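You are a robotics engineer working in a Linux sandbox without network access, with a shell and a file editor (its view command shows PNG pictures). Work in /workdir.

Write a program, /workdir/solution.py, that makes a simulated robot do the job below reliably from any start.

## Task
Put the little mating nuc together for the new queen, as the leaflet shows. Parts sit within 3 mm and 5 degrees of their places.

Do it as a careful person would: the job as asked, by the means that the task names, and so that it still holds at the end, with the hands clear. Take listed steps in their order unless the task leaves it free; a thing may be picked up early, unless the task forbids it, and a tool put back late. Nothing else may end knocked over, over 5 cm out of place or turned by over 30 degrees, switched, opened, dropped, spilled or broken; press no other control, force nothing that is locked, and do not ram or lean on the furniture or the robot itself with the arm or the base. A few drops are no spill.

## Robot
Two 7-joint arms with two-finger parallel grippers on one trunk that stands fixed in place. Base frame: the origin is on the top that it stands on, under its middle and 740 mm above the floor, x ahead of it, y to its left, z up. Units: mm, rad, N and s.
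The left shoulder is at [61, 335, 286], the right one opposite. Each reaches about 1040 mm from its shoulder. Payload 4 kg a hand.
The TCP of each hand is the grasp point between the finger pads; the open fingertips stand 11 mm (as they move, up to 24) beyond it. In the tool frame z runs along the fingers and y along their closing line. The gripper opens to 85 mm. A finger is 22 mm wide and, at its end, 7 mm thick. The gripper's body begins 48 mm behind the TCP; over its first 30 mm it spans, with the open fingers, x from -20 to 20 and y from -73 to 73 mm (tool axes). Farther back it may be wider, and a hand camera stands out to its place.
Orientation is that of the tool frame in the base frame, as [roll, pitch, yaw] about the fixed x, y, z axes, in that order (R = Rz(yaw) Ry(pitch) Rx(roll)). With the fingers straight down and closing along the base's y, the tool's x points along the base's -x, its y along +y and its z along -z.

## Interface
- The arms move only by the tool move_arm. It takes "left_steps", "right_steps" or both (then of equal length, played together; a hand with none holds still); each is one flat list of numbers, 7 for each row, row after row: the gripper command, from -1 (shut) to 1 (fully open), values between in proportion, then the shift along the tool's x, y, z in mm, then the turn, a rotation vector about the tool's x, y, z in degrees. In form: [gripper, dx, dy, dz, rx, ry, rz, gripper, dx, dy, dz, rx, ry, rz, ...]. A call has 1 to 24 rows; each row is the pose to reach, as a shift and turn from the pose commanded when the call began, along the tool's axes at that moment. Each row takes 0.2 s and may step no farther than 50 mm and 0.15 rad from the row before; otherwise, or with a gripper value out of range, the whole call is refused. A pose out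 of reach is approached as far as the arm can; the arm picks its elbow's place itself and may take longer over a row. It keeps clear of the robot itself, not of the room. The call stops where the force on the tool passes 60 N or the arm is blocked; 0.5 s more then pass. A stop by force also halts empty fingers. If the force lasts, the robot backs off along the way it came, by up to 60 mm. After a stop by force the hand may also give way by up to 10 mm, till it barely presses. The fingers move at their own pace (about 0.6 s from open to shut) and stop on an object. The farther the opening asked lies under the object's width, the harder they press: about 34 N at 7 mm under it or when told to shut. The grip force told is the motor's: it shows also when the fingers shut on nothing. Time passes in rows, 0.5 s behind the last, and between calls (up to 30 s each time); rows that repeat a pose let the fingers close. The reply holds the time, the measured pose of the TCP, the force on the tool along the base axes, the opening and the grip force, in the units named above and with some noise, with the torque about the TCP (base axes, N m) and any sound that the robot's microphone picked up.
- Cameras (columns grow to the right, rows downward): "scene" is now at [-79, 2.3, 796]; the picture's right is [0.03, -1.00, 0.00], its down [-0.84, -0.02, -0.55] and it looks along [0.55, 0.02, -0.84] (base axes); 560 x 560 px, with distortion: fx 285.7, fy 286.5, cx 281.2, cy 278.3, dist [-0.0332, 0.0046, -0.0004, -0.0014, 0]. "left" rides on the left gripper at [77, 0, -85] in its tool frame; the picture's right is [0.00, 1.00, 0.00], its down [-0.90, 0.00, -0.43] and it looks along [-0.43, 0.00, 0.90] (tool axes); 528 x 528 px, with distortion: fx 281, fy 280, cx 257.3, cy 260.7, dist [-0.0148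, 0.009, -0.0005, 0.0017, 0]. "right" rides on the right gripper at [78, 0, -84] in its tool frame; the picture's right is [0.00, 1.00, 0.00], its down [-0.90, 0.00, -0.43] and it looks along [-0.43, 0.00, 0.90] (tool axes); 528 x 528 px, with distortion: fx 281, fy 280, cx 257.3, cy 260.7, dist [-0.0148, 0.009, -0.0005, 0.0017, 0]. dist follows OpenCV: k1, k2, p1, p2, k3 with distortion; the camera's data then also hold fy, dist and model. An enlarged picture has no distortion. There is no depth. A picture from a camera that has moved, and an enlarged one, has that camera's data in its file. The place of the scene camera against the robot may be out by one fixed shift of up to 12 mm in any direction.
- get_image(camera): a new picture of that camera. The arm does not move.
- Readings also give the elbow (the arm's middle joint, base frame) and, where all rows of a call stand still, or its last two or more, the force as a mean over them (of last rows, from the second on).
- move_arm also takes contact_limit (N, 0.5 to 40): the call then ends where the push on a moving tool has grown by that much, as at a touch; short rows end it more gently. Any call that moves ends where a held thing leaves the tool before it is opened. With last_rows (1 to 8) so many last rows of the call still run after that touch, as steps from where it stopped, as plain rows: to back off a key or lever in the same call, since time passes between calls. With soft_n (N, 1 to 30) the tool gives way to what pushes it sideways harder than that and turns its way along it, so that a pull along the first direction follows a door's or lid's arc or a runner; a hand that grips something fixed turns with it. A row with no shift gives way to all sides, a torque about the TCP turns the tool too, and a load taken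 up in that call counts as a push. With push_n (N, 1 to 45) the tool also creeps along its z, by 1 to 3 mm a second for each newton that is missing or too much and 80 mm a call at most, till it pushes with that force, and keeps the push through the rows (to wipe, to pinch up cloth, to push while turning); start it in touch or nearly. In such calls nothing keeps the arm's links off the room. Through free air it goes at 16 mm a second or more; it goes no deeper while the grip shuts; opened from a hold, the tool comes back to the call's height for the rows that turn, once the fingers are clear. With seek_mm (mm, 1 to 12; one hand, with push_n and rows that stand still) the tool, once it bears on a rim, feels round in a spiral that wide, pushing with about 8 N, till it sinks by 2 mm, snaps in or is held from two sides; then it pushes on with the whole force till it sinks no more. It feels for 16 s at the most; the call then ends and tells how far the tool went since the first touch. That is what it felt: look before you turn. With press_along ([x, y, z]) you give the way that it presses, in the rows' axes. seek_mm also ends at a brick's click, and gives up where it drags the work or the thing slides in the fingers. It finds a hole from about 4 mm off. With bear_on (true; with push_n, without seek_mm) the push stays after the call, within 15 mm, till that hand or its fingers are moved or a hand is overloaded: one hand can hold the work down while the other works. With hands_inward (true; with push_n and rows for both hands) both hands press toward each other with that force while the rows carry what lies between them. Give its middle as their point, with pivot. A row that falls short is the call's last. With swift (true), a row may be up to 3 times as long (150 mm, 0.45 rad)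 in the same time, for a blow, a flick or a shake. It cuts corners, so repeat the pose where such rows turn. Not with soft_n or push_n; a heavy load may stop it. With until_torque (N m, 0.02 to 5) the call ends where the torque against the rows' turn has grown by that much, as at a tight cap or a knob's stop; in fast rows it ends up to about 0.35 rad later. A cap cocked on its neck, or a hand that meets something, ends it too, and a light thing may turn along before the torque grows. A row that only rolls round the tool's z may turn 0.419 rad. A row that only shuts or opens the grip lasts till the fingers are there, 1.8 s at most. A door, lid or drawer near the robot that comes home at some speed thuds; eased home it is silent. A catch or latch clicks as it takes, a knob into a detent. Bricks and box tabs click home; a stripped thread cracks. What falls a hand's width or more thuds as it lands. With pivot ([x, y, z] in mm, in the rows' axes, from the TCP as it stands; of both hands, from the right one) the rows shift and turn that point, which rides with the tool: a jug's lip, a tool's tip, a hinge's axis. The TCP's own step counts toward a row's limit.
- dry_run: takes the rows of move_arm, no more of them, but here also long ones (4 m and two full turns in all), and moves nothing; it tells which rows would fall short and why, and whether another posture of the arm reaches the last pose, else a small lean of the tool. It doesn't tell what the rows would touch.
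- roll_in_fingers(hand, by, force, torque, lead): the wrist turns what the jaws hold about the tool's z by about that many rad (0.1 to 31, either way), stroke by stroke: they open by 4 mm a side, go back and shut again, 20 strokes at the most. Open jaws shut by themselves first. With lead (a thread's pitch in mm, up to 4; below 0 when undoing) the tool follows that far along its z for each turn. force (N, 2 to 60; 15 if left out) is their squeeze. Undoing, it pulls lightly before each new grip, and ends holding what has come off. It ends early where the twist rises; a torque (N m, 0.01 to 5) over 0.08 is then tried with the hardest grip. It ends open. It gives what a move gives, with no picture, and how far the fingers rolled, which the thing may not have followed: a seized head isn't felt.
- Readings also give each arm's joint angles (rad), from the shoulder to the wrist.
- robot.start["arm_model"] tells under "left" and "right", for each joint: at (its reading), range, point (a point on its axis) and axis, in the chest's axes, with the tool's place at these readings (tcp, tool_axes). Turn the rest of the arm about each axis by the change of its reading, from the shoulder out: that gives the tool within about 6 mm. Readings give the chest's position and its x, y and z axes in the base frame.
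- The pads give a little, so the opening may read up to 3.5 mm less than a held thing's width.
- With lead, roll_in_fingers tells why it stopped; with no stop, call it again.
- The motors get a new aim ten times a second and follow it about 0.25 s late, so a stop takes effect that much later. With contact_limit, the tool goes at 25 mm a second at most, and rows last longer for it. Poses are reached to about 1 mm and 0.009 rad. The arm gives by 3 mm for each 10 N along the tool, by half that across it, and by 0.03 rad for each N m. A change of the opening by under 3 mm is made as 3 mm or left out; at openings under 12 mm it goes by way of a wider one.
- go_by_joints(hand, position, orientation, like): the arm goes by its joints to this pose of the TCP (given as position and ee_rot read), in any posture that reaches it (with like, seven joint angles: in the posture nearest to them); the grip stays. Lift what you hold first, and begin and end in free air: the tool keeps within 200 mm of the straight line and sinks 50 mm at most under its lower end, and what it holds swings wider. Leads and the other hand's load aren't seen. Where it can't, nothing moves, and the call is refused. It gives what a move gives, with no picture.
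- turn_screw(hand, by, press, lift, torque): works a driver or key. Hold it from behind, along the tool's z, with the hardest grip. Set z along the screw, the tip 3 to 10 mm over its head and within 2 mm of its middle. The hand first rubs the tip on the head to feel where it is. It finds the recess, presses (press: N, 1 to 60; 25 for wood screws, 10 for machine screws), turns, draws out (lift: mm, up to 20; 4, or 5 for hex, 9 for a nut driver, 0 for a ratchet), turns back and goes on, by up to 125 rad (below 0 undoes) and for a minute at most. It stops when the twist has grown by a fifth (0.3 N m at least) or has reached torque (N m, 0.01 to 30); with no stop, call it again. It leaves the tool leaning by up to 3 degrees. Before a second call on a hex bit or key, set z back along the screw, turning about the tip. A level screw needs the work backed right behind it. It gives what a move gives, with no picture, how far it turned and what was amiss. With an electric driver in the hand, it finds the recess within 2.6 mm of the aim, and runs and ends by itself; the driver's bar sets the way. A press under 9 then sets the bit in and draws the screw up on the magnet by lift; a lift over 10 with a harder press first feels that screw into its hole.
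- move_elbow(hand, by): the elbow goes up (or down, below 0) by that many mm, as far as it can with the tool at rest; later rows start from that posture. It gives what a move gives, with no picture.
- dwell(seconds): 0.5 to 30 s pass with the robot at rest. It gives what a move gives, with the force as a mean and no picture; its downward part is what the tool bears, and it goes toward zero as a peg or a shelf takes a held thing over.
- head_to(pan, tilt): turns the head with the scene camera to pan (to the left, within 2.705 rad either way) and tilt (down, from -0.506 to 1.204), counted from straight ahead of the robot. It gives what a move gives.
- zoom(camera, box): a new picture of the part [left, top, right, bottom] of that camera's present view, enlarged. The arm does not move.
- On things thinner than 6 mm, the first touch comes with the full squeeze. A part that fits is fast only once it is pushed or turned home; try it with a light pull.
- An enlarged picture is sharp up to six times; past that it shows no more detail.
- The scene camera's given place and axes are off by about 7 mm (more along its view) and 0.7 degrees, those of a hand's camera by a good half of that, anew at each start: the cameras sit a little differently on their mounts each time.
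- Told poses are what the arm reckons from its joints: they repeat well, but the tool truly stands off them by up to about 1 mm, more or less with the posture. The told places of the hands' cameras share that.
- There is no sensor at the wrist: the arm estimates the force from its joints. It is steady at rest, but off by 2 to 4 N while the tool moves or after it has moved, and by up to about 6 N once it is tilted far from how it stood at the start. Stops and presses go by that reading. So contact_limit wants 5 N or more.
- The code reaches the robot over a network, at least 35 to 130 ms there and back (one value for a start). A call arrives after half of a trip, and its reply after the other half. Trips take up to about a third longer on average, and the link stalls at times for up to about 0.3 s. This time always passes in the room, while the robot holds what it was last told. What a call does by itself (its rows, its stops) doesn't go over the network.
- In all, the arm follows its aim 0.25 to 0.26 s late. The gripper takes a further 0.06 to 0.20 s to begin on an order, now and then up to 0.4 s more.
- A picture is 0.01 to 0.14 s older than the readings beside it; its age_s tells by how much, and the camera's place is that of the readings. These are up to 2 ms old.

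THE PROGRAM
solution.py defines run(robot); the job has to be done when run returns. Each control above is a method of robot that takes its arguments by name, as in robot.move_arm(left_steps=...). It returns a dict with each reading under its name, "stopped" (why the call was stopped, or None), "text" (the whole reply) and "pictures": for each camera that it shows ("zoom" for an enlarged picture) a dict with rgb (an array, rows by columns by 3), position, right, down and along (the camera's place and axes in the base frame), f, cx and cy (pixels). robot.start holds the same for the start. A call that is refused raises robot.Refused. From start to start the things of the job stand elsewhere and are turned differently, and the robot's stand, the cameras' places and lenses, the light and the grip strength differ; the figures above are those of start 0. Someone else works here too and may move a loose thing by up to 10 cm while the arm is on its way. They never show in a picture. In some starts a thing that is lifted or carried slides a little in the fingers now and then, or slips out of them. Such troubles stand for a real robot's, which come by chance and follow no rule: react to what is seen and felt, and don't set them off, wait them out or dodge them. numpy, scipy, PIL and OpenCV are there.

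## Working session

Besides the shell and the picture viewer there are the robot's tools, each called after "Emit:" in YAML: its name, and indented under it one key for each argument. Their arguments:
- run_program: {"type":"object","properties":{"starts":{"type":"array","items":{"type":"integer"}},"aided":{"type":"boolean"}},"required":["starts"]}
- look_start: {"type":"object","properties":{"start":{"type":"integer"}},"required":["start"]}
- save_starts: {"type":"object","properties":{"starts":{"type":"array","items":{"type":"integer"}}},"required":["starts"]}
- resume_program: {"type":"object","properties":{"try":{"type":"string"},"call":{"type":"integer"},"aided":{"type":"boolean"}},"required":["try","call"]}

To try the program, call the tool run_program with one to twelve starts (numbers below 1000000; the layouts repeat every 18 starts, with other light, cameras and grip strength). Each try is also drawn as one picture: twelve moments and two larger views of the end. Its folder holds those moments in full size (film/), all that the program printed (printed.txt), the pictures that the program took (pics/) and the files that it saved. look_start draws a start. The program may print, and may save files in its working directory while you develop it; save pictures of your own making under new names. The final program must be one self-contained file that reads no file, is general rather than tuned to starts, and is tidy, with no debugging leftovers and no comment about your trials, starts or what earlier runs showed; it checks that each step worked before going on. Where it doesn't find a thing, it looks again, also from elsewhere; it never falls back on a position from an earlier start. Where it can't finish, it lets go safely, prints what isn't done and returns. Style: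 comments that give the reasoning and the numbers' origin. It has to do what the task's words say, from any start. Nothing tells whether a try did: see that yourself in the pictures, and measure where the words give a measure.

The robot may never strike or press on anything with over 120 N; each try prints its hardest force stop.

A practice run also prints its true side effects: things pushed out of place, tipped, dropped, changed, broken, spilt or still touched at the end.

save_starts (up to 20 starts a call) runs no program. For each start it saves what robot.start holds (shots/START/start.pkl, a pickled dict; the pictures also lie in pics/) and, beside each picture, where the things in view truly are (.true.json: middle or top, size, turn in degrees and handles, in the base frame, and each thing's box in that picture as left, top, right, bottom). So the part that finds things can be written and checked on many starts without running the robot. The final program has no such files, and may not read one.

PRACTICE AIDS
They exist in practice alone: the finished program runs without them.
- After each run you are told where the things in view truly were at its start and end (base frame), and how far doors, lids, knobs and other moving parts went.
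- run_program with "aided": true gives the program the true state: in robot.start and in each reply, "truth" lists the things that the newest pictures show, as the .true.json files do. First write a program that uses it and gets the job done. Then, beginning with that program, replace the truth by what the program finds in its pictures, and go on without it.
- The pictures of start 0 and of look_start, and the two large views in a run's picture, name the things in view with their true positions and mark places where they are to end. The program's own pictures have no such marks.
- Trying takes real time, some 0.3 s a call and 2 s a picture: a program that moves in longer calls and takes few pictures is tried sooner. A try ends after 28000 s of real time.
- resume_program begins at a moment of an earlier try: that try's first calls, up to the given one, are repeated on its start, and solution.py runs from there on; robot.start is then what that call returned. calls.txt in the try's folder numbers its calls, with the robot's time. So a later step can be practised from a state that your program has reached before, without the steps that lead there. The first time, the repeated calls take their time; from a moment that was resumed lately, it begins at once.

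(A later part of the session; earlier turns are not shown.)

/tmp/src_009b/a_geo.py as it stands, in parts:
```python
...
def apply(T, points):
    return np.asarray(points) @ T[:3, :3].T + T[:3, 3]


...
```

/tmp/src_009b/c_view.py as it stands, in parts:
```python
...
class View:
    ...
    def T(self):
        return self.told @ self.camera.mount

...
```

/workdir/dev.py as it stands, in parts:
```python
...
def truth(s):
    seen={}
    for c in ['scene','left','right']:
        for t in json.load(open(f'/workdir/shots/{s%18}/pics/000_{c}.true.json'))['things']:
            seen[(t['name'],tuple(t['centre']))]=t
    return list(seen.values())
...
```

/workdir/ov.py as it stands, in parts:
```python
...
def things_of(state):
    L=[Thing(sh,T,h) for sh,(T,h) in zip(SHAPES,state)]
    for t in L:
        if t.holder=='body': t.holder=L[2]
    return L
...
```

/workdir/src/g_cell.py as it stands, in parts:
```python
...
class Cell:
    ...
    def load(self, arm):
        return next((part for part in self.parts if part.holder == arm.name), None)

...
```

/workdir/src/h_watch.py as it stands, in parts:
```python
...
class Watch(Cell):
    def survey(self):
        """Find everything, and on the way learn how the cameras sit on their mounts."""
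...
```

Emit:
run_program:
  starts: [19,39,27,28,30,33,35,38,40,43,36,41]

```text
start 19: the program ran to its end; ended at 1475 s after 965 calls; force stops 0; side effects: none; picture: runs/010_start19/film.png
truly, at the start (base frame, mm): nuc body middle [503.0, 34.0, 63.0], turned 45.0 degrees; queen excluder middle [277.0, -275.0, 52.0], turned 45.0 degrees; fondant feeder middle [178.0, -113.0, 46.0], turned -58.0 degrees; comb frame middle [400.0, -152.0, 48.0], turned 45.0 degrees; comb frame middle [359.0, -193.0, 48.0], turned 45.0 degrees; comb frame middle [318.0, -234.0, 48.0], turned 45.0 degrees; entrance slide middle [492.0, -132.0, 46.0], turned 45.0 degrees; vent slide middle [545.0, -79.0, 46.0], turned 45.0 degrees; crown board middle [727.0, 157.0, 28.0], turned 45.0 degrees; cell plug middle [590.0, -25.0, 28.0], turned 45.0 degrees; feed hole cork middle [639.0, 23.0, 33.0], turned 45.0 degrees; nuc roof middle [609.0, 274.0, 36.0], turned 45.0 degrees; nuc leaflet middle [306.0, 272.0, 133.0], turned 46.0 degrees; nuc board middle [470.0, 25.0, 16.0], turned 45.0 degrees
truly, at the end (base frame, mm): nuc body middle [505.0, 34.0, 63.0], turned 45.0 degrees; queen excluder middle [251.0, -174.0, 21.0], turned -52.0 degrees; fondant feeder middle [547.0, 81.0, 58.0], turned -135.0 degrees; comb frame middle [451.0, -14.0, 67.0], turned 45.0 degrees; comb frame middle [477.0, 11.0, 67.0], turned -135.0 degrees; comb frame middle [502.0, 37.0, 67.0], turned 45.0 degrees; entrance slide middle [525.0, -55.0, 54.0], turned 45.0 degrees; vent slide middle [593.0, 12.0, 54.0], turned 45.0 degrees; crown board middle [501.0, 36.0, 117.0], turned 44.0 degrees; feed hole cork middle [234.0, -51.0, 24.0], turned 169.0 degrees; nuc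 roof middle [502.0, 36.0, 133.0], turned 45.0 degrees; nuc leaflet middle [306.0, 272.0, 133.0], turned 46.0 degrees; red t-shirt middle [599.0, 554.0, 32.0], its own corners (two of the hem, then the upper outer ends) [[658.0, 502.0, 1.0], [601.0, 546.0, 1.0], [634.0, 659.0, 1.0], [584.0, 461.0, 1.0]], the middle of its top edge [556.0, 629.0, 5.0], 20% lying open
drops {'queen excluder': 3, 'cork': 5, 'feeder': 2}
Trying again: the queen excluder has left the fingers
Trying again: there is no way to take the queen excluder and put it in
Trying again: there is no way to take the queen excluder and put it in
Trying again: there is no way to take the queen excluder and put it in
Trying again: there is no way to take the queen excluder and put it in
Trying again: there is no way to take the queen excluder and put it in
Trying again: there is no way to take the queen excluder and put it in
FAILED ['queen excluder']
Trying again: the feeder has left the fingers
The feeder is in.
The comb frame is in.
Trying again: the comb frame has left the fingers
The comb frame is in.
The comb frame is in.
The vent slide is in.
The entrance slide is in.
The crown board is in.
Trying again: the cork has left the fingers
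Trying again: the cell plug does not go in
The cell plug is in.
Trying again: the cork does not go in
Trying again: the cork does not go in
Trying again: there is no place to lay the cork down
Trying again: the cork does not go in
Trying again: there is no place to lay the cork down
Trying again: the cork does not go in
FAILED ['cork']
The roof is in.
Not done: queen excluder, cork

start 39: the simulator could not run this start; take another

start 27: the program ran to its end; ended at 1501 s after 734 calls; force stops 0; side effects: nuc cell plug is still touched; picture: runs/010_start27/film.png
truly, at the start (base frame, mm): nuc body middle [419.0, 100.0, 63.0], turned 90.0 degrees; queen excluder middle [540.0, -248.0, 52.0], turned 90.0 degrees; fondant feeder middle [374.0, -213.0, 46.0], turned -172.0 degrees; comb frame middle [540.0, -75.0, 48.0], turned 90.0 degrees; comb frame middle [540.0, -133.0, 48.0], turned 90.0 degrees; comb frame middle [540.0, -191.0, 48.0], turned 90.0 degrees; entrance slide middle [424.0, -85.0, 12.0], turned -71.0 degrees; vent slide middle [538.0, 108.0, 12.0], turned 2.0 degrees; crown board middle [553.0, 375.0, 28.0], turned 90.0 degrees; cell plug middle [520.0, 168.0, 26.0], turned -38.0 degrees; feed hole cork middle [585.0, 218.0, 33.0], turned 90.0 degrees; nuc roof middle [395.0, 382.0, 36.0], turned 93.0 degrees; nuc board middle [465.0, 100.0, 16.0], turned 90.0 degrees; nuc leaflet middle [178.0, 19.0, 133.0], turned 86.0 degrees
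truly, at the end (base frame, mm): nuc body middle [419.0, 100.0, 63.0], turned 90.0 degrees; queen excluder middle [477.0, -387.0, 6.0], turned -70.0 degrees; fondant feeder middle [416.0, 161.0, 58.0], turned -90.0 degrees; comb frame middle [415.0, 28.0, 67.0], turned 90.0 degrees; comb frame middle [416.0, 63.0, 67.0], turned -90.0 degrees; comb frame middle [537.0, -191.0, 48.0], turned 90.0 degrees; entrance slide middle [497.0, 52.0, 54.0], turned 90.0 degrees; vent slide middle [497.0, 148.0, 54.0], turned 90.0 degrees; crown board middle [416.0, 98.0, 117.0], turned 90.0 degrees; cell plug middle [416.0, 80.0, 135.0], turned -53.0 degrees; feed hole cork middle [597.0, 231.0, 30.0], turned 130.0 degrees; nuc roof middle [394.0, 382.0, 36.0], turned 93.0 degrees; nuc board middle [465.0, 100.0, 16.0], turned 90.0 degrees; nuc leaflet middle [178.0, 19.0, 133.0], turned 86.0 degrees
drops {'crown board': 5, 'cork': 2, 'queen excluder': 3}
Trying again: the queen excluder has left the fingers
Trying again: the right hand got no proper grip on the queen excluder
Trying again: the right hand got no proper grip on the queen excluder
Trying again: there is no place to lay the queen excluder down
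Trying again: there is no place to lay the queen excluder down
Trying again: there is no place to lay the queen excluder down
Trying again: there is no place to lay the queen excluder down
FAILED ['queen excluder']
While clearing away: there is no place to lay the queen excluder down
Trying again: there is no room for the fingers at the feeder
The feeder is in.
Trying again: the comb frame is not where it was
Trying again: the comb frame is not where it was
Trying again: there is no room for the fingers at the comb frame
The comb frame is in.
Trying again: the comb frame is not where it was
Trying again: the comb frame is not where it was
Trying again: the comb frame is not where it was
Trying again: the comb frame is not where it was
Trying again: the comb frame is not where it was
Trying again: the comb frame is not where it was
The comb frame is in.
Trying again: the comb frame is not where it was
Trying again: the comb frame is not where it was
Trying again: the comb frame has left the fingers
FAILED ['comb frame']
The vent slide is in.
Trying again: the entrance slide has left the fingers
The entrance slide is in.
Trying again: the crown board has left the fingers
Trying again: there is no way to take the crown board and put it in
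Trying again: there is no way to take the crown board and put it in
Trying again: there is no way to take the crown board and put it in
Trying again: there is no way to take the crown board and put it in
Trying again: the crown board is nowhere to be seen
The crown board is in.
Trying again: the cork has left the fingers
capped

start 28: the program ran to its end; ended at 753 s after 428 calls; force stops 0; side effects: nuc frame on the floor; picture: runs/010_start28/film.png
truly, at the start (base frame, mm): nuc body middle [438.0, 57.0, 63.0], turned 45.0 degrees; queen excluder middle [277.0, -275.0, 52.0], turned 45.0 degrees; fondant feeder middle [167.0, -34.0, 44.0], turned 49.0 degrees; comb frame middle [400.0, -152.0, 48.0], turned 45.0 degrees; comb frame middle [359.0, -193.0, 48.0], turned 45.0 degrees; comb frame middle [318.0, -234.0, 48.0], turned 45.0 degrees; entrance slide middle [327.0, -106.0, 12.0], turned -49.0 degrees; vent slide middle [545.0, -79.0, 46.0], turned 45.0 degrees; crown board middle [727.0, 157.0, 28.0], turned 45.0 degrees; cell plug middle [549.0, 1.0, 26.0], turned -12.0 degrees; feed hole cork middle [639.0, 23.0, 33.0], turned 45.0 degrees; nuc roof middle [609.0, 274.0, 36.0], turned 45.0 degrees; nuc leaflet middle [281.0, 246.0, 133.0], turned 45.0 degrees; nuc board middle [470.0, 25.0, 16.0], turned 45.0 degrees
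truly, at the end (base frame, mm): nuc body middle [438.0, 57.0, 63.0], turned 45.0 degrees; comb frame middle [1133.0, -249.0, -735.0], turned -15.0 degrees; comb frame middle [410.0, 34.0, 67.0], turned 45.0 degrees; entrance slide middle [459.0, -32.0, 54.0], turned 45.0 degrees; vent slide middle [527.0, 36.0, 54.0], turned 45.0 degrees; crown board middle [436.0, 59.0, 117.0], turned 45.0 degrees; cell plug middle [424.0, 46.0, 109.0], turned -11.0 degrees; feed hole cork middle [481.0, 104.0, 114.0], turned 46.0 degrees; nuc roof middle [436.0, 59.0, 133.0], turned 45.0 degrees; nuc leaflet middle [281.0, 246.0, 133.0], turned 45.0 degrees; red t-shirt middle [599.0, 554.0, 32.0], its own corners (two of the hem, then the upper outer ends) [[658.0, 502.0, 1.0], [601.0, 546.0, 1.0], [634.0, 659.0, 1.0], [584.0, 461.0, 1.0]], the middle of its top edge [556.0, 629.0, 5.0], 20% lying open
drops {'comb frame': 4, 'roof': 3, 'entrance slide': 3}
The queen excluder is in.
The feeder is in.
Trying again: the comb frame has left the fingers
The comb frame is in.
The comb frame is in.
Trying again: the comb frame is nowhere to be seen
Trying again: the comb frame is nowhere to be seen
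Trying again: the comb frame is nowhere to be seen
Trying again: the comb frame is nowhere to be seen
Trying again: the comb frame is nowhere to be seen
Trying again: the comb frame is nowhere to be seen
FAILED ['comb frame']
The vent slide is in.
Trying again: the entrance slide has left the fingers
The entrance slide is in.
The crown board is in.
The cork is in.
The cell plug is in.
Trying again: the roof has left the fingers
The roof is in.
Not done: comb frame

start 30: the program ran to its end; ended at 1502 s after 1003 calls; force stops 0; side effects: nuc cell plug is still touched; picture: runs/010_start30/film.png
truly, at the start (base frame, mm): nuc body middle [423.0, 66.0, 63.0], turned -178.0 degrees; queen excluder middle [551.0, -243.0, 52.0], turned 91.0 degrees; fondant feeder middle [387.0, -212.0, 46.0], turned -113.0 degrees; comb frame middle [547.0, -69.0, 48.0], turned 91.0 degrees; comb frame middle [549.0, -127.0, 48.0], turned 91.0 degrees; comb frame middle [550.0, -185.0, 48.0], turned 91.0 degrees; entrance slide middle [438.0, -96.0, 12.0], turned 153.0 degrees; vent slide middle [432.0, 194.0, 12.0], turned -82.0 degrees; crown board middle [551.0, 381.0, 28.0], turned 91.0 degrees; cell plug middle [564.0, 171.0, 26.0], turned -74.0 degrees; feed hole cork middle [586.0, 224.0, 33.0], turned 91.0 degrees; nuc roof middle [385.0, 377.0, 36.0], turned 91.0 degrees; nuc board middle [469.0, 104.0, 16.0], turned 91.0 degrees; nuc leaflet middle [169.0, 58.0, 133.0], turned 91.0 degrees
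truly, at the end (base frame, mm): nuc body middle [423.0, 66.0, 63.0], turned -178.0 degrees; queen excluder middle [397.0, 61.0, 64.0], turned 2.0 degrees; fondant feeder middle [360.0, 60.0, 58.0], turned -178.0 degrees; comb frame middle [495.0, 65.0, 67.0], turned 2.0 degrees; comb frame middle [459.0, 64.0, 67.0], turned 2.0 degrees; comb frame middle [423.0, 62.0, 67.0], turned 2.0 degrees; entrance slide middle [468.0, 145.0, 54.0], turned -178.0 degrees; vent slide middle [372.0, 142.0, 54.0], turned -178.0 degrees; crown board middle [621.0, 389.0, 21.0], turned -178.0 degrees; cell plug middle [441.0, 63.0, 112.0], turned 103.0 degrees; feed hole cork middle [586.0, 224.0, 33.0], turned 91.0 degrees; nuc roof middle [385.0, 377.0, 36.0], turned 91.0 degrees; nuc board middle [469.0, 104.0, 16.0], turned 91.0 degrees; nuc leaflet middle [169.0, 58.0, 133.0], turned 91.0 degrees
drops {'queen excluder': 4, 'cell plug': 4, 'feeder': 5}
Trying again: the queen excluder has left the fingers
The queen excluder is in.
Trying again: the feeder has left the fingers
The feeder is in.
The comb frame is in.
The comb frame is in.
The comb frame is in.
The vent slide is in.
The entrance slide is in.
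Trying again: the left hand got no proper grip on the crown board
Trying again: there is no way to take the crown board and put it in
Trying again: there is no way to take the crown board and put it in
Trying again: there is no way to take the crown board and put it in
Trying again: there is no way to take the crown board and put it in
Trying again: the crown board does not go in
Trying again: the crown board does not go in
FAILED ['crown board']
Trying again: the left hand got no proper grip on the cork
Trying again: the cell plug has left the fingers
Trying again: the left hand got no proper grip on the cork
Trying again: the cell plug does not go in
Trying again: the cell plug does not go in
Trying again: the cell plug does not go in
capped

start 33: the program ran to its end; ended at 1140 s after 621 calls; force stops 0; side effects: nuc entrance on the floor; picture: runs/010_start33/film.png
truly, at the start (base frame, mm): nuc body middle [461.0, 59.0, 63.0], turned -148.0 degrees; queen excluder middle [277.0, -275.0, 52.0], turned 45.0 degrees; fondant feeder middle [179.0, -71.0, 46.0], turned 36.0 degrees; comb frame middle [400.0, -152.0, 48.0], turned 45.0 degrees; comb frame middle [359.0, -193.0, 48.0], turned 45.0 degrees; comb frame middle [317.0, -234.0, 48.0], turned 45.0 degrees; entrance slide middle [505.0, -171.0, 12.0], turned -48.0 degrees; vent slide middle [545.0, -79.0, 46.0], turned 45.0 degrees; crown board middle [727.0, 157.0, 28.0], turned 45.0 degrees; cell plug middle [590.0, -25.0, 28.0], turned 45.0 degrees; feed hole cork middle [639.0, 23.0, 33.0], turned 45.0 degrees; nuc roof middle [610.0, 274.0, 36.0], turned 45.0 degrees; nuc leaflet middle [284.0, 284.0, 133.0], turned 38.0 degrees; nuc board middle [470.0, 25.0, 16.0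], turned 45.0 degrees
truly, at the end (base frame, mm): nuc body middle [461.0, 59.0, 63.0], turned -148.0 degrees; fondant feeder middle [410.0, 21.0, 58.0], turned 32.0 degrees; comb frame middle [524.0, 94.0, 67.0], turned 32.0 degrees; entrance slide middle [453.0, -45.0, -728.0], turned 128.0 degrees; vent slide middle [379.0, 99.0, 54.0], turned -148.0 degrees; crown board middle [463.0, 56.0, 117.0], turned -147.0 degrees; cell plug middle [477.0, 67.0, 109.0], turned 34.0 degrees; feed hole cork middle [409.0, 21.0, 114.0], turned 33.0 degrees; nuc roof middle [463.0, 54.0, 133.0], turned 32.0 degrees; nuc leaflet middle [284.0, 284.0, 133.0], turned 38.0 degrees; red t-shirt middle [599.0, 554.0, 32.0], its own corners (two of the hem, then the upper outer ends) [[659.0, 502.0, 1.0], [601.0, 546.0, 1.0], [634.0, 659.0, 1.0], [584.0, 461.0, 1.0]], the middle of its top edge [556.0, 629.0, 5.0], 20% lying open
drops {'roof': 4, 'vent slide': 3, 'entrance slide': 5}
Trying again: the queen excluder has left the fingers
The queen excluder is in.
The feeder is in.
The comb frame is in.
The comb frame is in.
The comb frame is in.
Trying again: the vent slide has left the fingers
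Trying again: the entrance slide has left the fingers
The vent slide is in.
Trying again: the entrance slide is nowhere to be seen
Trying again: the entrance slide is nowhere to be seen
Trying again: the entrance slide is nowhere to be seen
Trying again: the entrance slide is nowhere to be seen
Trying again: the entrance slide is nowhere to be seen
Trying again: the entrance slide is nowhere to be seen
FAILED ['entrance slide']
The crown board is in.
The cork is in.
The cell plug is in.
Trying again: the roof has left the fingers
The roof is in.
Not done: entrance slide

start 35: the program ran to its end; ended at 696 s after 379 calls; force stops 0; side effects: none; picture: runs/010_start35/film.png
truly, at the start (base frame, mm): nuc body middle [391.0, 3.0, 63.0], turned -104.0 degrees; queen excluder middle [540.0, -348.0, 52.0], turned 90.0 degrees; fondant feeder middle [400.0, -306.0, 46.0], turned 119.0 degrees; comb frame middle [540.0, -175.0, 48.0], turned 90.0 degrees; comb frame middle [540.0, -233.0, 48.0], turned 90.0 degrees; comb frame middle [540.0, -291.0, 48.0], turned 90.0 degrees; entrance slide middle [607.0, -115.0, 17.0], turned 106.0 degrees; vent slide middle [525.0, -10.0, 12.0], turned 147.0 degrees; crown board middle [553.0, 275.0, 28.0], turned 90.0 degrees; cell plug middle [585.0, 50.0, 28.0], turned 90.0 degrees; feed hole cork middle [585.0, 118.0, 33.0], turned 90.0 degrees; nuc roof middle [387.0, 275.0, 36.0], turned 90.0 degrees; nuc board middle [465.0, 0.0, 16.0], turned 90.0 degrees; nuc leaflet middle [158.0, -35.0, 133.0], turned 90.0 degrees
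truly, at the end (base frame, mm): nuc body middle [391.0, 3.0, 63.0], turned -103.0 degrees; comb frame middle [412.0, 72.0, 67.0], turned 77.0 degrees; comb frame middle [404.0, 37.0, 67.0], turned 77.0 degrees; entrance slide middle [327.0, 67.0, 54.0], turned -103.0 degrees; vent slide middle [305.0, -25.0, 54.0], turned -103.0 degrees; crown board middle [395.0, 1.0, 117.0], turned -104.0 degrees; cell plug middle [399.0, 18.0, 109.0], turned 76.0 degrees; feed hole cork middle [380.0, -61.0, 114.0], turned 76.0 degrees; nuc roof middle [395.0, 1.0, 133.0], turned 77.0 degrees; red t-shirt middle [182.0, 466.0, 32.0], its own corners (two of the hem, then the upper outer ends) [[261.0, 470.0, 1.0], [189.0, 462.0, 1.0], [133.0, 564.0, 1.0], [237.0, 389.0, 1.0]], the middle of its top edge [98.0, 488.0, 5.0], 20% lying open
drops {'queen excluder': 3, 'entrance slide': 3, 'comb frame': 3}
Trying again: the queen excluder has left the fingers
The queen excluder is in.
The feeder is in.
Trying again: the comb frame has left the fingers
The comb frame is in.
The comb frame is in.
The comb frame is in.
The vent slide is in.
Trying again: the entrance slide has left the fingers
The entrance slide is in.
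The crown board is in.
The cork is in.
Trying again: the cell plug may not sit right
The cell plug is in.
The roof is in.
The nuc is put together.

start 38: the program ran to its end; ended at 1501 s after 1048 calls; force stops 0; side effects: nuc feed plug is still touched; picture: runs/010_start38/film.png
truly, at the start (base frame, mm): nuc body middle [421.0, 95.0, 63.0], turned 56.0 degrees; queen excluder middle [277.0, -275.0, 52.0], turned 45.0 degrees; fondant feeder middle [211.0, -122.0, 46.0], turned -136.0 degrees; comb frame middle [400.0, -152.0, 48.0], turned 45.0 degrees; comb frame middle [359.0, -193.0, 48.0], turned 45.0 degrees; comb frame middle [317.0, -234.0, 48.0], turned 45.0 degrees; entrance slide middle [329.0, -67.0, 12.0], turned 145.0 degrees; vent slide middle [503.0, -47.0, 17.0], turned 159.0 degrees; crown board middle [727.0, 157.0, 28.0], turned 45.0 degrees; cell plug middle [564.0, 7.0, 19.0], turned 46.0 degrees; feed hole cork middle [639.0, 23.0, 33.0], turned 45.0 degrees; nuc roof middle [610.0, 274.0, 36.0], turned 45.0 degrees; nuc leaflet middle [232.0, 258.0, 133.0], turned 43.0 degrees; nuc board middle [470.0, 25.0, 16.0], turned 45.0 degrees
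truly, at the end (base frame, mm): nuc body middle [422.0, 95.0, 62.0], turned 56.0 degrees; queen excluder middle [432.0, 119.0, 63.0], turned 56.0 degrees; fondant feeder middle [453.0, 149.0, 58.0], turned -124.0 degrees; comb frame middle [379.0, 37.0, 67.0], turned 56.0 degrees; comb frame middle [399.0, 68.0, 67.0], turned 56.0 degrees; comb frame middle [419.0, 97.0, 67.0], turned 56.0 degrees; entrance slide middle [459.0, 12.0, 54.0], turned 56.0 degrees; vent slide middle [513.0, 92.0, 54.0], turned 56.0 degrees; crown board middle [135.0, -127.0, 18.0], turned -119.0 degrees; cell plug middle [564.0, 7.0, 19.0], turned 46.0 degrees; feed hole cork middle [597.0, 95.0, 35.0], turned 119.0 degrees; nuc roof middle [610.0, 274.0, 36.0], turned 45.0 degrees; nuc board middle [470.0, 25.0, 16.0], turned 45.0 degrees; nuc leaflet middle [232.0, 258.0, 133.0], turned 43.0 degrees
drops {'comb frame': 4, 'roof': 2, 'crown board': 3}
The queen excluder is in.
The feeder is in.
Trying again: the comb frame has left the fingers
The comb frame is in.
The comb frame is in.
The comb frame is in.
The vent slide is in.
The entrance slide is in.
Trying again: the crown board has left the fingers
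Trying again: the crown board does not go in
Trying again: the crown board does not go in
Trying again: there is no place to lay the crown board down
Trying again: the crown board does not go in
Trying again: there is no place to lay the crown board down
Trying again: the crown board does not go in
FAILED ['crown board']
Trying again: the cork does not go in
Trying again: the cork does not go in
Trying again: the cork does not go in
capped

start 40: the program ran to its end; ended at 1113 s after 573 calls; force stops 0; side effects: nuc entrance on the floor; picture: runs/010_start40/film.png
truly, at the start (base frame, mm): nuc body middle [442.0, 76.0, 63.0], turned 45.0 degrees; queen excluder middle [283.0, -257.0, 52.0], turned 45.0 degrees; fondant feeder middle [189.0, -154.0, 46.0], turned 100.0 degrees; comb frame middle [405.0, -134.0, 48.0], turned 45.0 degrees; comb frame middle [364.0, -175.0, 48.0], turned 45.0 degrees; comb frame middle [323.0, -216.0, 48.0], turned 45.0 degrees; entrance slide middle [426.0, -241.0, 7.0], turned 12.0 degrees; vent slide middle [512.0, -21.0, 12.0], turned -10.0 degrees; crown board middle [730.0, 177.0, 28.0], turned 45.0 degrees; cell plug middle [560.0, 18.0, 26.0], turned -86.0 degrees; feed hole cork middle [643.0, 43.0, 33.0], turned 45.0 degrees; nuc roof middle [612.0, 294.0, 36.0], turned 45.0 degrees; nuc leaflet middle [223.0, 230.0, 133.0], turned 51.0 degrees; nuc board middle [474.0, 43.0, 16.0], turned 45.0 degrees
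truly, at the end (base frame, mm): nuc body middle [442.0, 76.0, 63.0], turned 45.0 degrees; queen excluder middle [348.0, -152.0, 28.0], turned 45.0 degrees; fondant feeder middle [484.0, 124.0, 58.0], turned 45.0 degrees; comb frame middle [389.0, 28.0, 67.0], turned 45.0 degrees; comb frame middle [413.0, 54.0, 67.0], turned 45.0 degrees; comb frame middle [440.0, 79.0, 67.0], turned 45.0 degrees; entrance slide middle [595.0, -340.0, -728.0], turned -50.0 degrees; vent slide middle [530.0, 55.0, 54.0], turned 45.0 degrees; crown board middle [438.0, 79.0, 117.0], turned 45.0 degrees; cell plug middle [426.0, 66.0, 109.0], turned -82.0 degrees; feed hole cork middle [483.0, 124.0, 114.0], turned 45.0 degrees; nuc roof middle [438.0, 77.0, 133.0], turned 45.0 degrees; red t-shirt middle [599.0, 554.0, 32.0], its own corners (two of the hem, then the upper outer ends) [[659.0, 502.0, 1.0], [601.0, 546.0, 1.0], [634.0, 659.0, 1.0], [584.0, 461.0, 1.0]], the middle of its top edge [556.0, 629.0, 5.0], 20% lying open; nuc leaflet middle [223.0, 230.0, 133.0], turned 51.0 degrees
drops {'entrance slide': 2, 'feeder': 2, 'queen excluder': 5}
Trying again: the queen excluder has left the fingers
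Trying again: there is no way to take the queen excluder and put it in
Trying again: there is no way to take the queen excluder and put it in
Trying again: the right hand got no proper grip on the queen excluder
Trying again: the right hand got no proper grip on the queen excluder
Trying again: the right hand got no proper grip on the queen excluder
Trying again: there is no way to take the queen excluder and put it in
FAILED ['queen excluder']
Trying again: the feeder has left the fingers
Trying again: the left hand got no proper grip on the feeder
The feeder is in.
The comb frame is in.
The comb frame is in.
The comb frame is in.
The vent slide is in.
Trying again: the entrance slide has left the fingers
Trying again: the entrance slide is nowhere to be seen
Trying again: the entrance slide is nowhere to be seen
Trying again: the entrance slide is nowhere to be seen
Trying again: the entrance slide is nowhere to be seen
Trying again: the entrance slide is nowhere to be seen
Trying again: the entrance slide is nowhere to be seen
FAILED ['entrance slide']
The crown board is in.
The cork is in.
The cell plug is in.
The roof is in.
Not done: queen excluder, entrance slide

start 43: the program ran to its end; ended at 848 s after 431 calls; force stops 0; side effects: none; picture: runs/010_start43/film.png
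truly, at the start (base frame, mm): nuc body middle [419.0, 0.0, 63.0], turned 90.0 degrees; queen excluder middle [540.0, -348.0, 52.0], turned 90.0 degrees; fondant feeder middle [379.0, -372.0, 46.0], turned -117.0 degrees; comb frame middle [540.0, -175.0, 48.0], turned 90.0 degrees; comb frame middle [540.0, -233.0, 48.0], turned 90.0 degrees; comb frame middle [540.0, -291.0, 48.0], turned 90.0 degrees; entrance slide middle [591.0, -95.0, 46.0], turned 90.0 degrees; vent slide middle [546.0, 10.0, 22.0], turned -19.0 degrees; crown board middle [553.0, 275.0, 28.0], turned 90.0 degrees; cell plug middle [530.0, 97.0, 26.0], turned -128.0 degrees; feed hole cork middle [585.0, 118.0, 33.0], turned 90.0 degrees; nuc roof middle [387.0, 275.0, 36.0], turned 90.0 degrees; nuc leaflet middle [163.0, -47.0, 133.0], turned 88.0 degrees; nuc board middle [465.0, 0.0, 16.0], turned 90.0 degrees
truly, at the end (base frame, mm): nuc body middle [419.0, 0.0, 63.0], turned 90.0 degrees; queen excluder middle [416.0, 26.0, 64.0], turned 90.0 degrees; comb frame middle [415.0, -72.0, 67.0], turned 90.0 degrees; comb frame middle [416.0, -35.0, 67.0], turned 90.0 degrees; comb frame middle [415.0, 0.0, 67.0], turned 90.0 degrees; entrance slide middle [497.0, -47.0, 54.0], turned 90.0 degrees; vent slide middle [565.0, 27.0, 22.0], turned -10.0 degrees; crown board middle [416.0, -1.0, 117.0], turned 90.0 degrees; cell plug middle [417.0, -19.0, 109.0], turned -120.0 degrees; feed hole cork middle [417.0, 63.0, 114.0], turned 90.0 degrees; nuc roof middle [416.0, 0.0, 133.0], turned 90.0 degrees; red t-shirt middle [182.0, 466.0, 32.0], its own corners (two of the hem, then the upper outer ends) [[261.0, 470.0, 1.0], [189.0, 462.0, 1.0], [133.0, 564.0, 1.0], [237.0, 389.0, 1.0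]], the middle of its top edge [98.0, 488.0, 5.0], 20% lying open
drops {'entrance slide': 4, 'vent slide': 3, 'crown board': 3}
The queen excluder is in.
The feeder is in.
The comb frame is in.
Trying again: the comb frame has left the fingers
The comb frame is in.
The comb frame is in.
Trying again: the vent slide has left the fingers
Trying again: the entrance slide has left the fingers
Trying again: the right hand has no way to the vent slide
The entrance slide is in.
Trying again: the right hand has no way to the vent slide
Trying again: the right hand has no way to the vent slide
Trying again: the right hand has no way to the vent slide
Trying again: the right hand has no way to the vent slide
Trying again: the right hand has no way to the vent slide
FAILED ['vent slide']
Trying again: the crown board has left the fingers
The crown board is in.
The cork is in.
Trying again: the cell plug may not sit right
The cell plug is in.
Trying again: the left hand got no proper grip on the roof
The roof is in.
Not done: vent slide

start 36: the program ran to its end; ended at 1022 s after 541 calls; force stops 0; side effects: nuc feed plug on the floor; picture: runs/010_start36/film.png
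truly, at the start (base frame, mm): nuc body middle [438.0, 57.0, 63.0], turned 45.0 degrees; queen excluder middle [277.0, -275.0, 52.0], turned 45.0 degrees; fondant feeder middle [211.0, -114.0, 46.0], turned 69.0 degrees; comb frame middle [400.0, -152.0, 48.0], turned 45.0 degrees; comb frame middle [359.0, -193.0, 48.0], turned 45.0 degrees; comb frame middle [317.0, -234.0, 48.0], turned 45.0 degrees; entrance slide middle [525.0, -157.0, 7.0], turned 33.0 degrees; vent slide middle [540.0, -24.0, 13.0], turned -34.0 degrees; crown board middle [727.0, 157.0, 28.0], turned 45.0 degrees; cell plug middle [590.0, -25.0, 28.0], turned 45.0 degrees; feed hole cork middle [639.0, 23.0, 33.0], turned 45.0 degrees; nuc roof middle [637.0, 296.0, 36.0], turned 41.0 degrees; nuc leaflet middle [279.0, 272.0, 133.0], turned 37.0 degrees; nuc board middle [470.0, 25.0, 16.0], turned 45.0 degrees
truly, at the end (base frame, mm): nuc body middle [438.0, 57.0, 63.0], turned 45.0 degrees; fondant feeder middle [480.0, 104.0, 58.0], turned 45.0 degrees; comb frame middle [384.0, 10.0, 67.0], turned 45.0 degrees; entrance slide middle [459.0, -31.0, 54.0], turned 45.0 degrees; vent slide middle [527.0, 36.0, 54.0], turned 45.0 degrees; crown board middle [436.0, 60.0, 117.0], turned 45.0 degrees; cell plug middle [423.0, 47.0, 109.0], turned 44.0 degrees; feed hole cork middle [-580.0, -1184.0, -723.0], turned 27.0 degrees; nuc roof middle [435.0, 59.0, 133.0], turned 45.0 degrees; nuc leaflet middle [279.0, 272.0, 133.0], turned 37.0 degrees; red t-shirt middle [599.0, 554.0, 32.0], its own corners (two of the hem, then the upper outer ends) [[659.0, 502.0, 1.0], [601.0, 546.0, 1.0], [634.0, 659.0, 1.0], [584.0, 461.0, 1.0]], the middle of its top edge [556.0, 629.0, 5.0], 20%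 lying open
drops {'crown board': 4, 'feeder': 4, 'cork': 3}
The queen excluder is in.
Trying again: the feeder has left the fingers
The feeder is in.
The comb frame is in.
The comb frame is in.
The comb frame is in.
The vent slide is in.
The entrance slide is in.
Trying again: the crown board has left the fingers
The crown board is in.
Trying again: the cork has left the fingers
The cell plug is in.
Trying again: the cork is nowhere to be seen
Trying again: the cork is nowhere to be seen
Trying again: the cork is nowhere to be seen
Trying again: the cork is nowhere to be seen
Trying again: the cork is nowhere to be seen
Trying again: the cork is nowhere to be seen
FAILED ['cork']
The roof is in.
Not done: cork

start 41: the program ran to its end; ended at 759 s after 435 calls; force stops 0; side effects: none; picture: runs/010_start41/film.png
truly, at the start (base frame, mm): nuc body middle [438.0, 57.0, 63.0], turned 45.0 degrees; queen excluder middle [277.0, -275.0, 52.0], turned 45.0 degrees; fondant feeder middle [139.0, -83.0, 46.0], turned 38.0 degrees; comb frame middle [400.0, -152.0, 48.0], turned 45.0 degrees; comb frame middle [359.0, -193.0, 48.0], turned 45.0 degrees; comb frame middle [317.0, -234.0, 48.0], turned 45.0 degrees; entrance slide middle [346.0, -344.0, 7.0], turned 112.0 degrees; vent slide middle [503.0, -33.0, 18.0], turned 51.0 degrees; crown board middle [727.0, 157.0, 28.0], turned 45.0 degrees; cell plug middle [590.0, -25.0, 28.0], turned 45.0 degrees; feed hole cork middle [639.0, 23.0, 33.0], turned 45.0 degrees; nuc roof middle [610.0, 274.0, 36.0], turned 45.0 degrees; nuc board middle [470.0, 25.0, 16.0], turned 45.0 degrees; nuc leaflet middle [267.0, 280.0, 133.0], turned 52.0 degrees
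truly, at the end (base frame, mm): nuc body middle [438.0, 57.0, 63.0], turned 45.0 degrees; comb frame middle [384.0, 9.0, 67.0], turned 45.0 degrees; comb frame middle [409.0, 35.0, 67.0], turned 45.0 degrees; comb frame middle [436.0, 60.0, 67.0], turned 45.0 degrees; entrance slide middle [459.0, -31.0, 54.0], turned 45.0 degrees; vent slide middle [526.0, 36.0, 54.0], turned 45.0 degrees; crown board middle [435.0, 60.0, 117.0], turned 45.0 degrees; cell plug middle [424.0, 47.0, 109.0], turned 44.0 degrees; feed hole cork middle [480.0, 105.0, 114.0], turned 45.0 degrees; nuc roof middle [436.0, 59.0, 133.0], turned 45.0 degrees; nuc leaflet middle [267.0, 280.0, 133.0], turned 52.0 degrees; red t-shirt middle [599.0, 554.0, 32.0], its own corners (two of the hem, then the upper outer ends) [[659.0, 502.0, 1.0], [601.0, 546.0, 1.0], [634.0, 659.0, 1.0], [584.0, 461.0, 1.0]], the middle of its top edge [556.0, 629.0, 5.0], 20% lying open
drops {'vent slide': 5, 'entrance slide': 5, 'roof': 5}
The queen excluder is in.
The feeder is in.
The comb frame is in.
The comb frame is in.
The comb frame is in.
Trying again: the vent slide has left the fingers
Trying again: the entrance slide has left the fingers
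The vent slide is in.
The entrance slide is in.
The crown board is in.
The cork is in.
The cell plug is in.
Trying again: the roof has left the fingers
The roof is in.
The nuc is put together.
```

```bash
cd /workdir && export OMP_NUM_THREADS=1 OPENBLAS_NUM_THREADS=1 && for r in runs/010_*; do grep -B3 "left the fingers" $r/log.txt | grep -v "^--" | paste - - - - | python -c "
import sys,re
for l in sys.stdin:
    nat='DROP' not in l
    if nat: print('${r##*start}', re.sub(r' +',' ',l)[:420])
"; done
```

```text
19 #172 view 63 right pick	 track comb frame 0.54 d0.2 slid (0.0 -0.1 0.3|-0.0 0.5 -0.0) inbody (-265.1 -59.7 24.8|-0.6 0.2 -0.1)	#173 t344 r travel<insert n=10 (410.9 -99.4 231.2|179.6 0.2 -44.7) err [ -64.2 -110.6 -2. ] 0.62 F [-3.1 -0.1 -0.2] o0.0 [ 1.1 0.4 0.7 1.7 -0.3 1.1 -1.1] STOP exc	!!!! Trouble('the comb frame has left the fingers')

27 #348 t834 l feel_to<close_on<pick n=5 (536.4 -189.9 103.6|-176.3 11.2 -179.1) err [ 1. -0.1 -0.4] 0.00 F [ 0.2 -0.4 2.5] o27.9 	#349 t835 l jaws<close_on<pick n=1 (536.3 -190.0 103.9|-176.3 11.2 -179.2) err [-0.1 -0.1 0.3] 0.06 F [ 0.3 -0.3 2.5] o12.2 	#350 t836 l feel_to<pick n=4 (535.9 -189.9 119.2|-176.2 11.2 -179.1) err [-0.4 0.1 0.3] 0.12 F [-0.1 0. 0.2] o0.0 STOP exc	!!!! Trouble('the comb frame has left the fi
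27 #425 view 137 left hand_over	 track entrance slide 0.58 d0.3 slid (0.4 0.0 -0.1|-0.0 -0.1 0.0) inbody (-135.6 -146.4 177.2|31.2 0.1 89.9)	#426 t1004 l travel<insert n=12 (527.3 41.8 231.0|170.6 14.4 32.1) err [ 21. -10.1 12.6] 35.64 F [-1.1 -0.3 1.2] o0.0 [ 0.3 0.6 -0.2 1.3 -0.2 1.2 -1. ] STOP exc	!!!! Trouble('the entrance slide has left the fingers')

33 #92 t174 l feel_to<lower<try_entry<seat_part n=12 (440.3 40.8 126.8|-179.9 0.3 -57.6) err [0.4 0.1 1.6] 0.21 F [1.1 2.2 5.2] o12.1 	 ENTRY queen excluder False (-0.3 -0.4 4.6|0.2 -0.2 -0.1)	#93 t177 l rise_to<seat_part<insert n=10 (439.6 41.1 221.1|179.9 0.4 -57.8) err [-0.7 0.3 -1.1] 0.27 F [-0.7 0.6 0. ] o0.0 [ 0.2 0.6 -0.6 1.5 0.4 1.2 0.1] STOP exc	!!!! Trouble('the queen excluder has left the fingers')

43 #118 t197 r feel_to<close_on<pick n=5 (540.7 -232.9 102.3|-179.9 0.3 -179.8) err [-0.1 0.2 -0. ] 0.00 F [2. 0. 0.2] o28.3 	#119 t198 r jaws<close_on<pick n=1 (540.8 -233.1 102.2|-179.9 0.3 -179.8) err [ 0.1 -0.2 -0.1] 0.00 F [ 2. -0.2 0.2] o12.0 	#120 t200 r feel_to<pick n=4 (541.2 -232.6 117.5|-179.9 0.3 -179.8) err [0.4 0.5 0.3] 0.00 F [-0.1 0.3 0. ] o0.0 STOP exc	!!!! Trouble('the comb frame has left the fingers')
```

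```bash
cd /workdir && export OMP_NUM_THREADS=1 OPENBLAS_NUM_THREADS=1 && python lg.py 010_start30 | sed -n '9,18p' | cut -c1-120; python lg.py 010_start30 9-11 40 | cut -c1-220
```

```text
8 entrance slide t 416 475 entries 3 
9 crown board t 479 485 entries 0 'the left hand got no proper grip on the crown board'
10 crown board t 487 494 entries 0 'there is no way to take the crown board and put it in'
11 crown board t 498 534 entries 0 'there is no way to take the crown board and put it in'
12 crown board t 538 547 entries 0 'there is no way to take the crown board and put it in'
13 crown board t 551 554 entries 0 'there is no way to take the crown board and put it in'
14 crown board t 558 710 entries 22 'the crown board does not go in'
15 crown board t 713 864 entries 22 'the crown board does not go in'
16 cork t 867 901 entries 0 'the left hand got no proper grip on the cork'
17 cell plug t 906 916 entries 0 'the cell plug has left the fingers'

crown board
== plan crown board left w 15 31 cost 0.0 (20.0 0.0 30.5|180.0 0.0 0.0) lean 1 0.3s
#270 t479 l travel n=11 err [ 0.2 -0.6 0.4] 0.42 F [ 0.7 -0.5 1. ] o31.2  v93l 0.21 d2.0 (551.2 365.2 19.1|-0.1 0.3 91.3) inbody (-140.1 -297.3 10.1|-0.1 0.3 -91.0)
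#272 t480 l close_on n=2 err [ 0.5 0.6 -0.2] 0.13 F [ 0.3 -1. -0.6] o31.2 
#273 t482 l feel_to n=5 err [ 0.2 -0.2 -0.4] 0.00 F [ 2. -0.8 0.6] o31.2 
#274 t483 l jaws n=1 err [ 0. -0.1 0.4] 0.18 F [ 1. -1.9 0.1] o0.0 
#275 t484 l jaws n=1 err [ 0. 0. -0.1] 0.00 F [ 0.9 -1.5 -0.1] o30.8 
#276 t485 l close_on n=3 err [-0.4 -0.8 1.1] 0.19 F [ 0.6 -2.3 -1.6] o30.8 
!!!! Trouble('the left hand got no proper grip on the crown board')

crown board v94l v95l
 best crown board inspect 0.73 0.28 0.10 0.00 (551.2 384.0 23.5|-179.8 -0.2 91.5)
 best crown board inspect 0.73 0.73 (551.2 384.0 23.5|-179.8 -0.2 91.5)
== no plan 0.0s
== no plan 0.1s
!!!! Trouble('there is no way to take the crown board and put it in')

crown board v96r v97r v98l v99l v100l v101l v102s
 best crown board spot 0.39 0.38 0.36 0.28 0.26 0.19 0.02 0.01 (552.1 347.8 22.0|-179.8 0.2 -88.7) v103l v104l
 best crown board inspect 0.66 0.40 0.40 0.11 (550.4 383.6 22.3|-179.9 -0.1 91.4)
 best crown board inspect 0.66 0.65 (550.4 383.6 22.3|-179.9 -0.1 91.4)
== no plan 0.0s
== no plan 0.1s
!!!! Trouble('there is no way to take the crown board and put it in')
```

```bash
cd /workdir && export OMP_NUM_THREADS=1 OPENBLAS_NUM_THREADS=1 && python ov.py 010_start30 93 94 95 93 94 95 && cp m.png m1.png && python ov.py 010_start30 93 94 95 raw && python -c "
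import cv2,numpy as np
cv2.imwrite('m.png',np.vstack([cv2.imread('m.png'),cv2.imread('m1.png')[:528]]))"; grep "best crown" runs/010_start30/log.txt | head -3
```

```text
   best crown board spot<survey<get_bearings 0.26 0.25 (551.7 363.5 19.2|-0.1 0.6 91.2)
   best crown board inspect<find 0.73 0.28 0.10 0.00 (551.2 384.0 23.5|-179.8 -0.2 91.5)
   best crown board inspect<find 0.73 0.73 (551.2 384.0 23.5|-179.8 -0.2 91.5)
```

View /workdir/m.png

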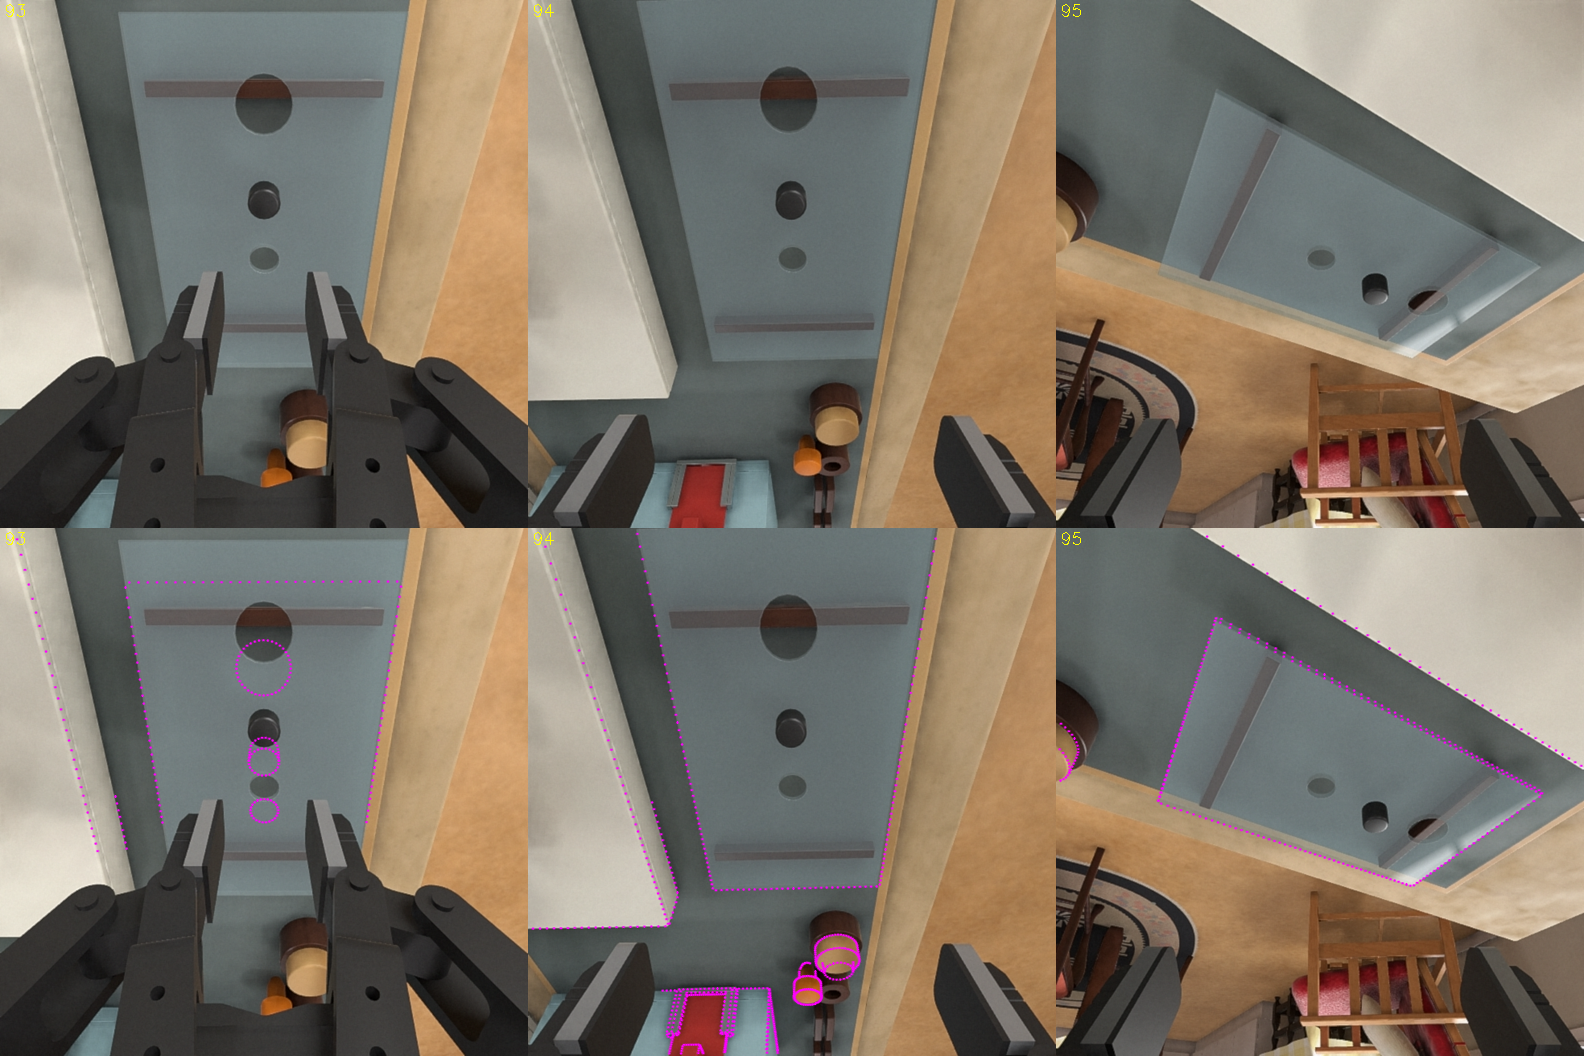

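```bash
cd /workdir && export OMP_NUM_THREADS=1 OPENBLAS_NUM_THREADS=1 && cat > p10.py <<'EOF'
from st import *
from ov import things_of
NAMES=['nuc board','nuc leaflet','nuc body','queen excluder','fondant feeder','comb frame','comb frame','comb frame','vent slide','entrance slide','crown board','feed hole cork','cell plug','nuc roof']
def errs(L,st):
    out=[]
    for t,n in zip(L,NAMES):
        if t.T is None: out.append(None); continue
        c=apply(t.T,t.shape.corners); 
        m=apply(t.T,t.shape.middle)
        d=[np.array(x['centre'][:2])-m[:2] for x in truth(st) if x['name']==n]
        out.append(min(d,key=np.linalg.norm) if d else np.zeros(2))
    return out
if __name__=='__main__':
  for run in sorted(glob.glob('runs/0[01][09]_*')):
    if not os.path.exists(run+'/survey.pk'): continue
    st,m=pickle.load(open(run+'/survey.pk','rb')); L=things_of(st); e=errs(L,int(run.split('start')[1]))
    print(run[5:],'board',L[0].T[:2,:2].T@e[0],' '.join('--' if x is None else '%.0f'%np.linalg.norm(x) for x in e[1:]))
EOF
python p10.py
```

```text
009_start18 board [1.02 1.26] 0 1 1 1 2 1 1 2 3 2 2 1 1
009_start20 board [0.71 1.61] 1 1 1 1 1 1 1 8 8 1 1 2 1
009_start22 board [-0.69 -0.08] 2 1 1 1 1 1 1 0 4 1 1 1 1
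009_start23 board [0.19 1.48] 1 0 1 1 1 2 2 1 6 0 1 1 0
009_start24 board [0.35 0.37] 1 0 1 1 1 1 1 1 7 1 1 0 1
009_start25 board [0.55 0.29] 2 0 1 1 1 1 2 16 1 0 0 0 0
009_start26 board [0.65 0.65] 1 1 1 1 1 1 1 1 5 1 1 1 0
009_start29 board [-0.02  1.48] 5 1 0 0 2 2 2 0 3 0 0 0 1
009_start31 board [-0.17  0.34] 1 1 0 0 2 2 1 1 2 0 0 0 0
009_start32 board [0.74 0.75] 1 1 2 1 2 3 2 1 2 1 2 2 1
009_start34 board [-0.1   0.61] 1 0 1 1 1 1 2 1 1 1 0 1 1
010_start19 board [-0.27  0.25] 2 1 1 0 1 1 1 1 1 1 1 1 1
010_start27 board [0.39 0.47] 1 0 2 1 1 1 1 13 6 1 1 9 1
010_start28 board [-0.42  0.47] 2 1 0 1 2 1 0 1 1 1 1 1 2
010_start30 board [17.62  0.3 ] 8 0 4 1 3 2 3 0 0 17 1 1 1
010_start33 board [-0.13  0.27] 1 1 1 1 1 1 1 0 10 1 0 1 1
010_start35 board [-0.11  0.38] 1 0 1 0 1 1 2 1 5 1 0 0 0
010_start36 board [-0.4   1.17] 1 0 0 1 1 1 2 1 4 1 0 1 1
010_start38 board [-0.19  0.79] 2 0 0 0 1 1 2 8 7 1 0 0 1
010_start40 board [-0.27  0.62] 2 1 0 0 1 1 1 0 3 1 1 1 1
010_start41 board [-0.17  1.34] 1 0 0 -- 2 1 2 1 843 1 0 1 0
010_start43 board [-0.4   0.69] 1 0 1 1 2 2 2 1 2 1 1 1 1
```

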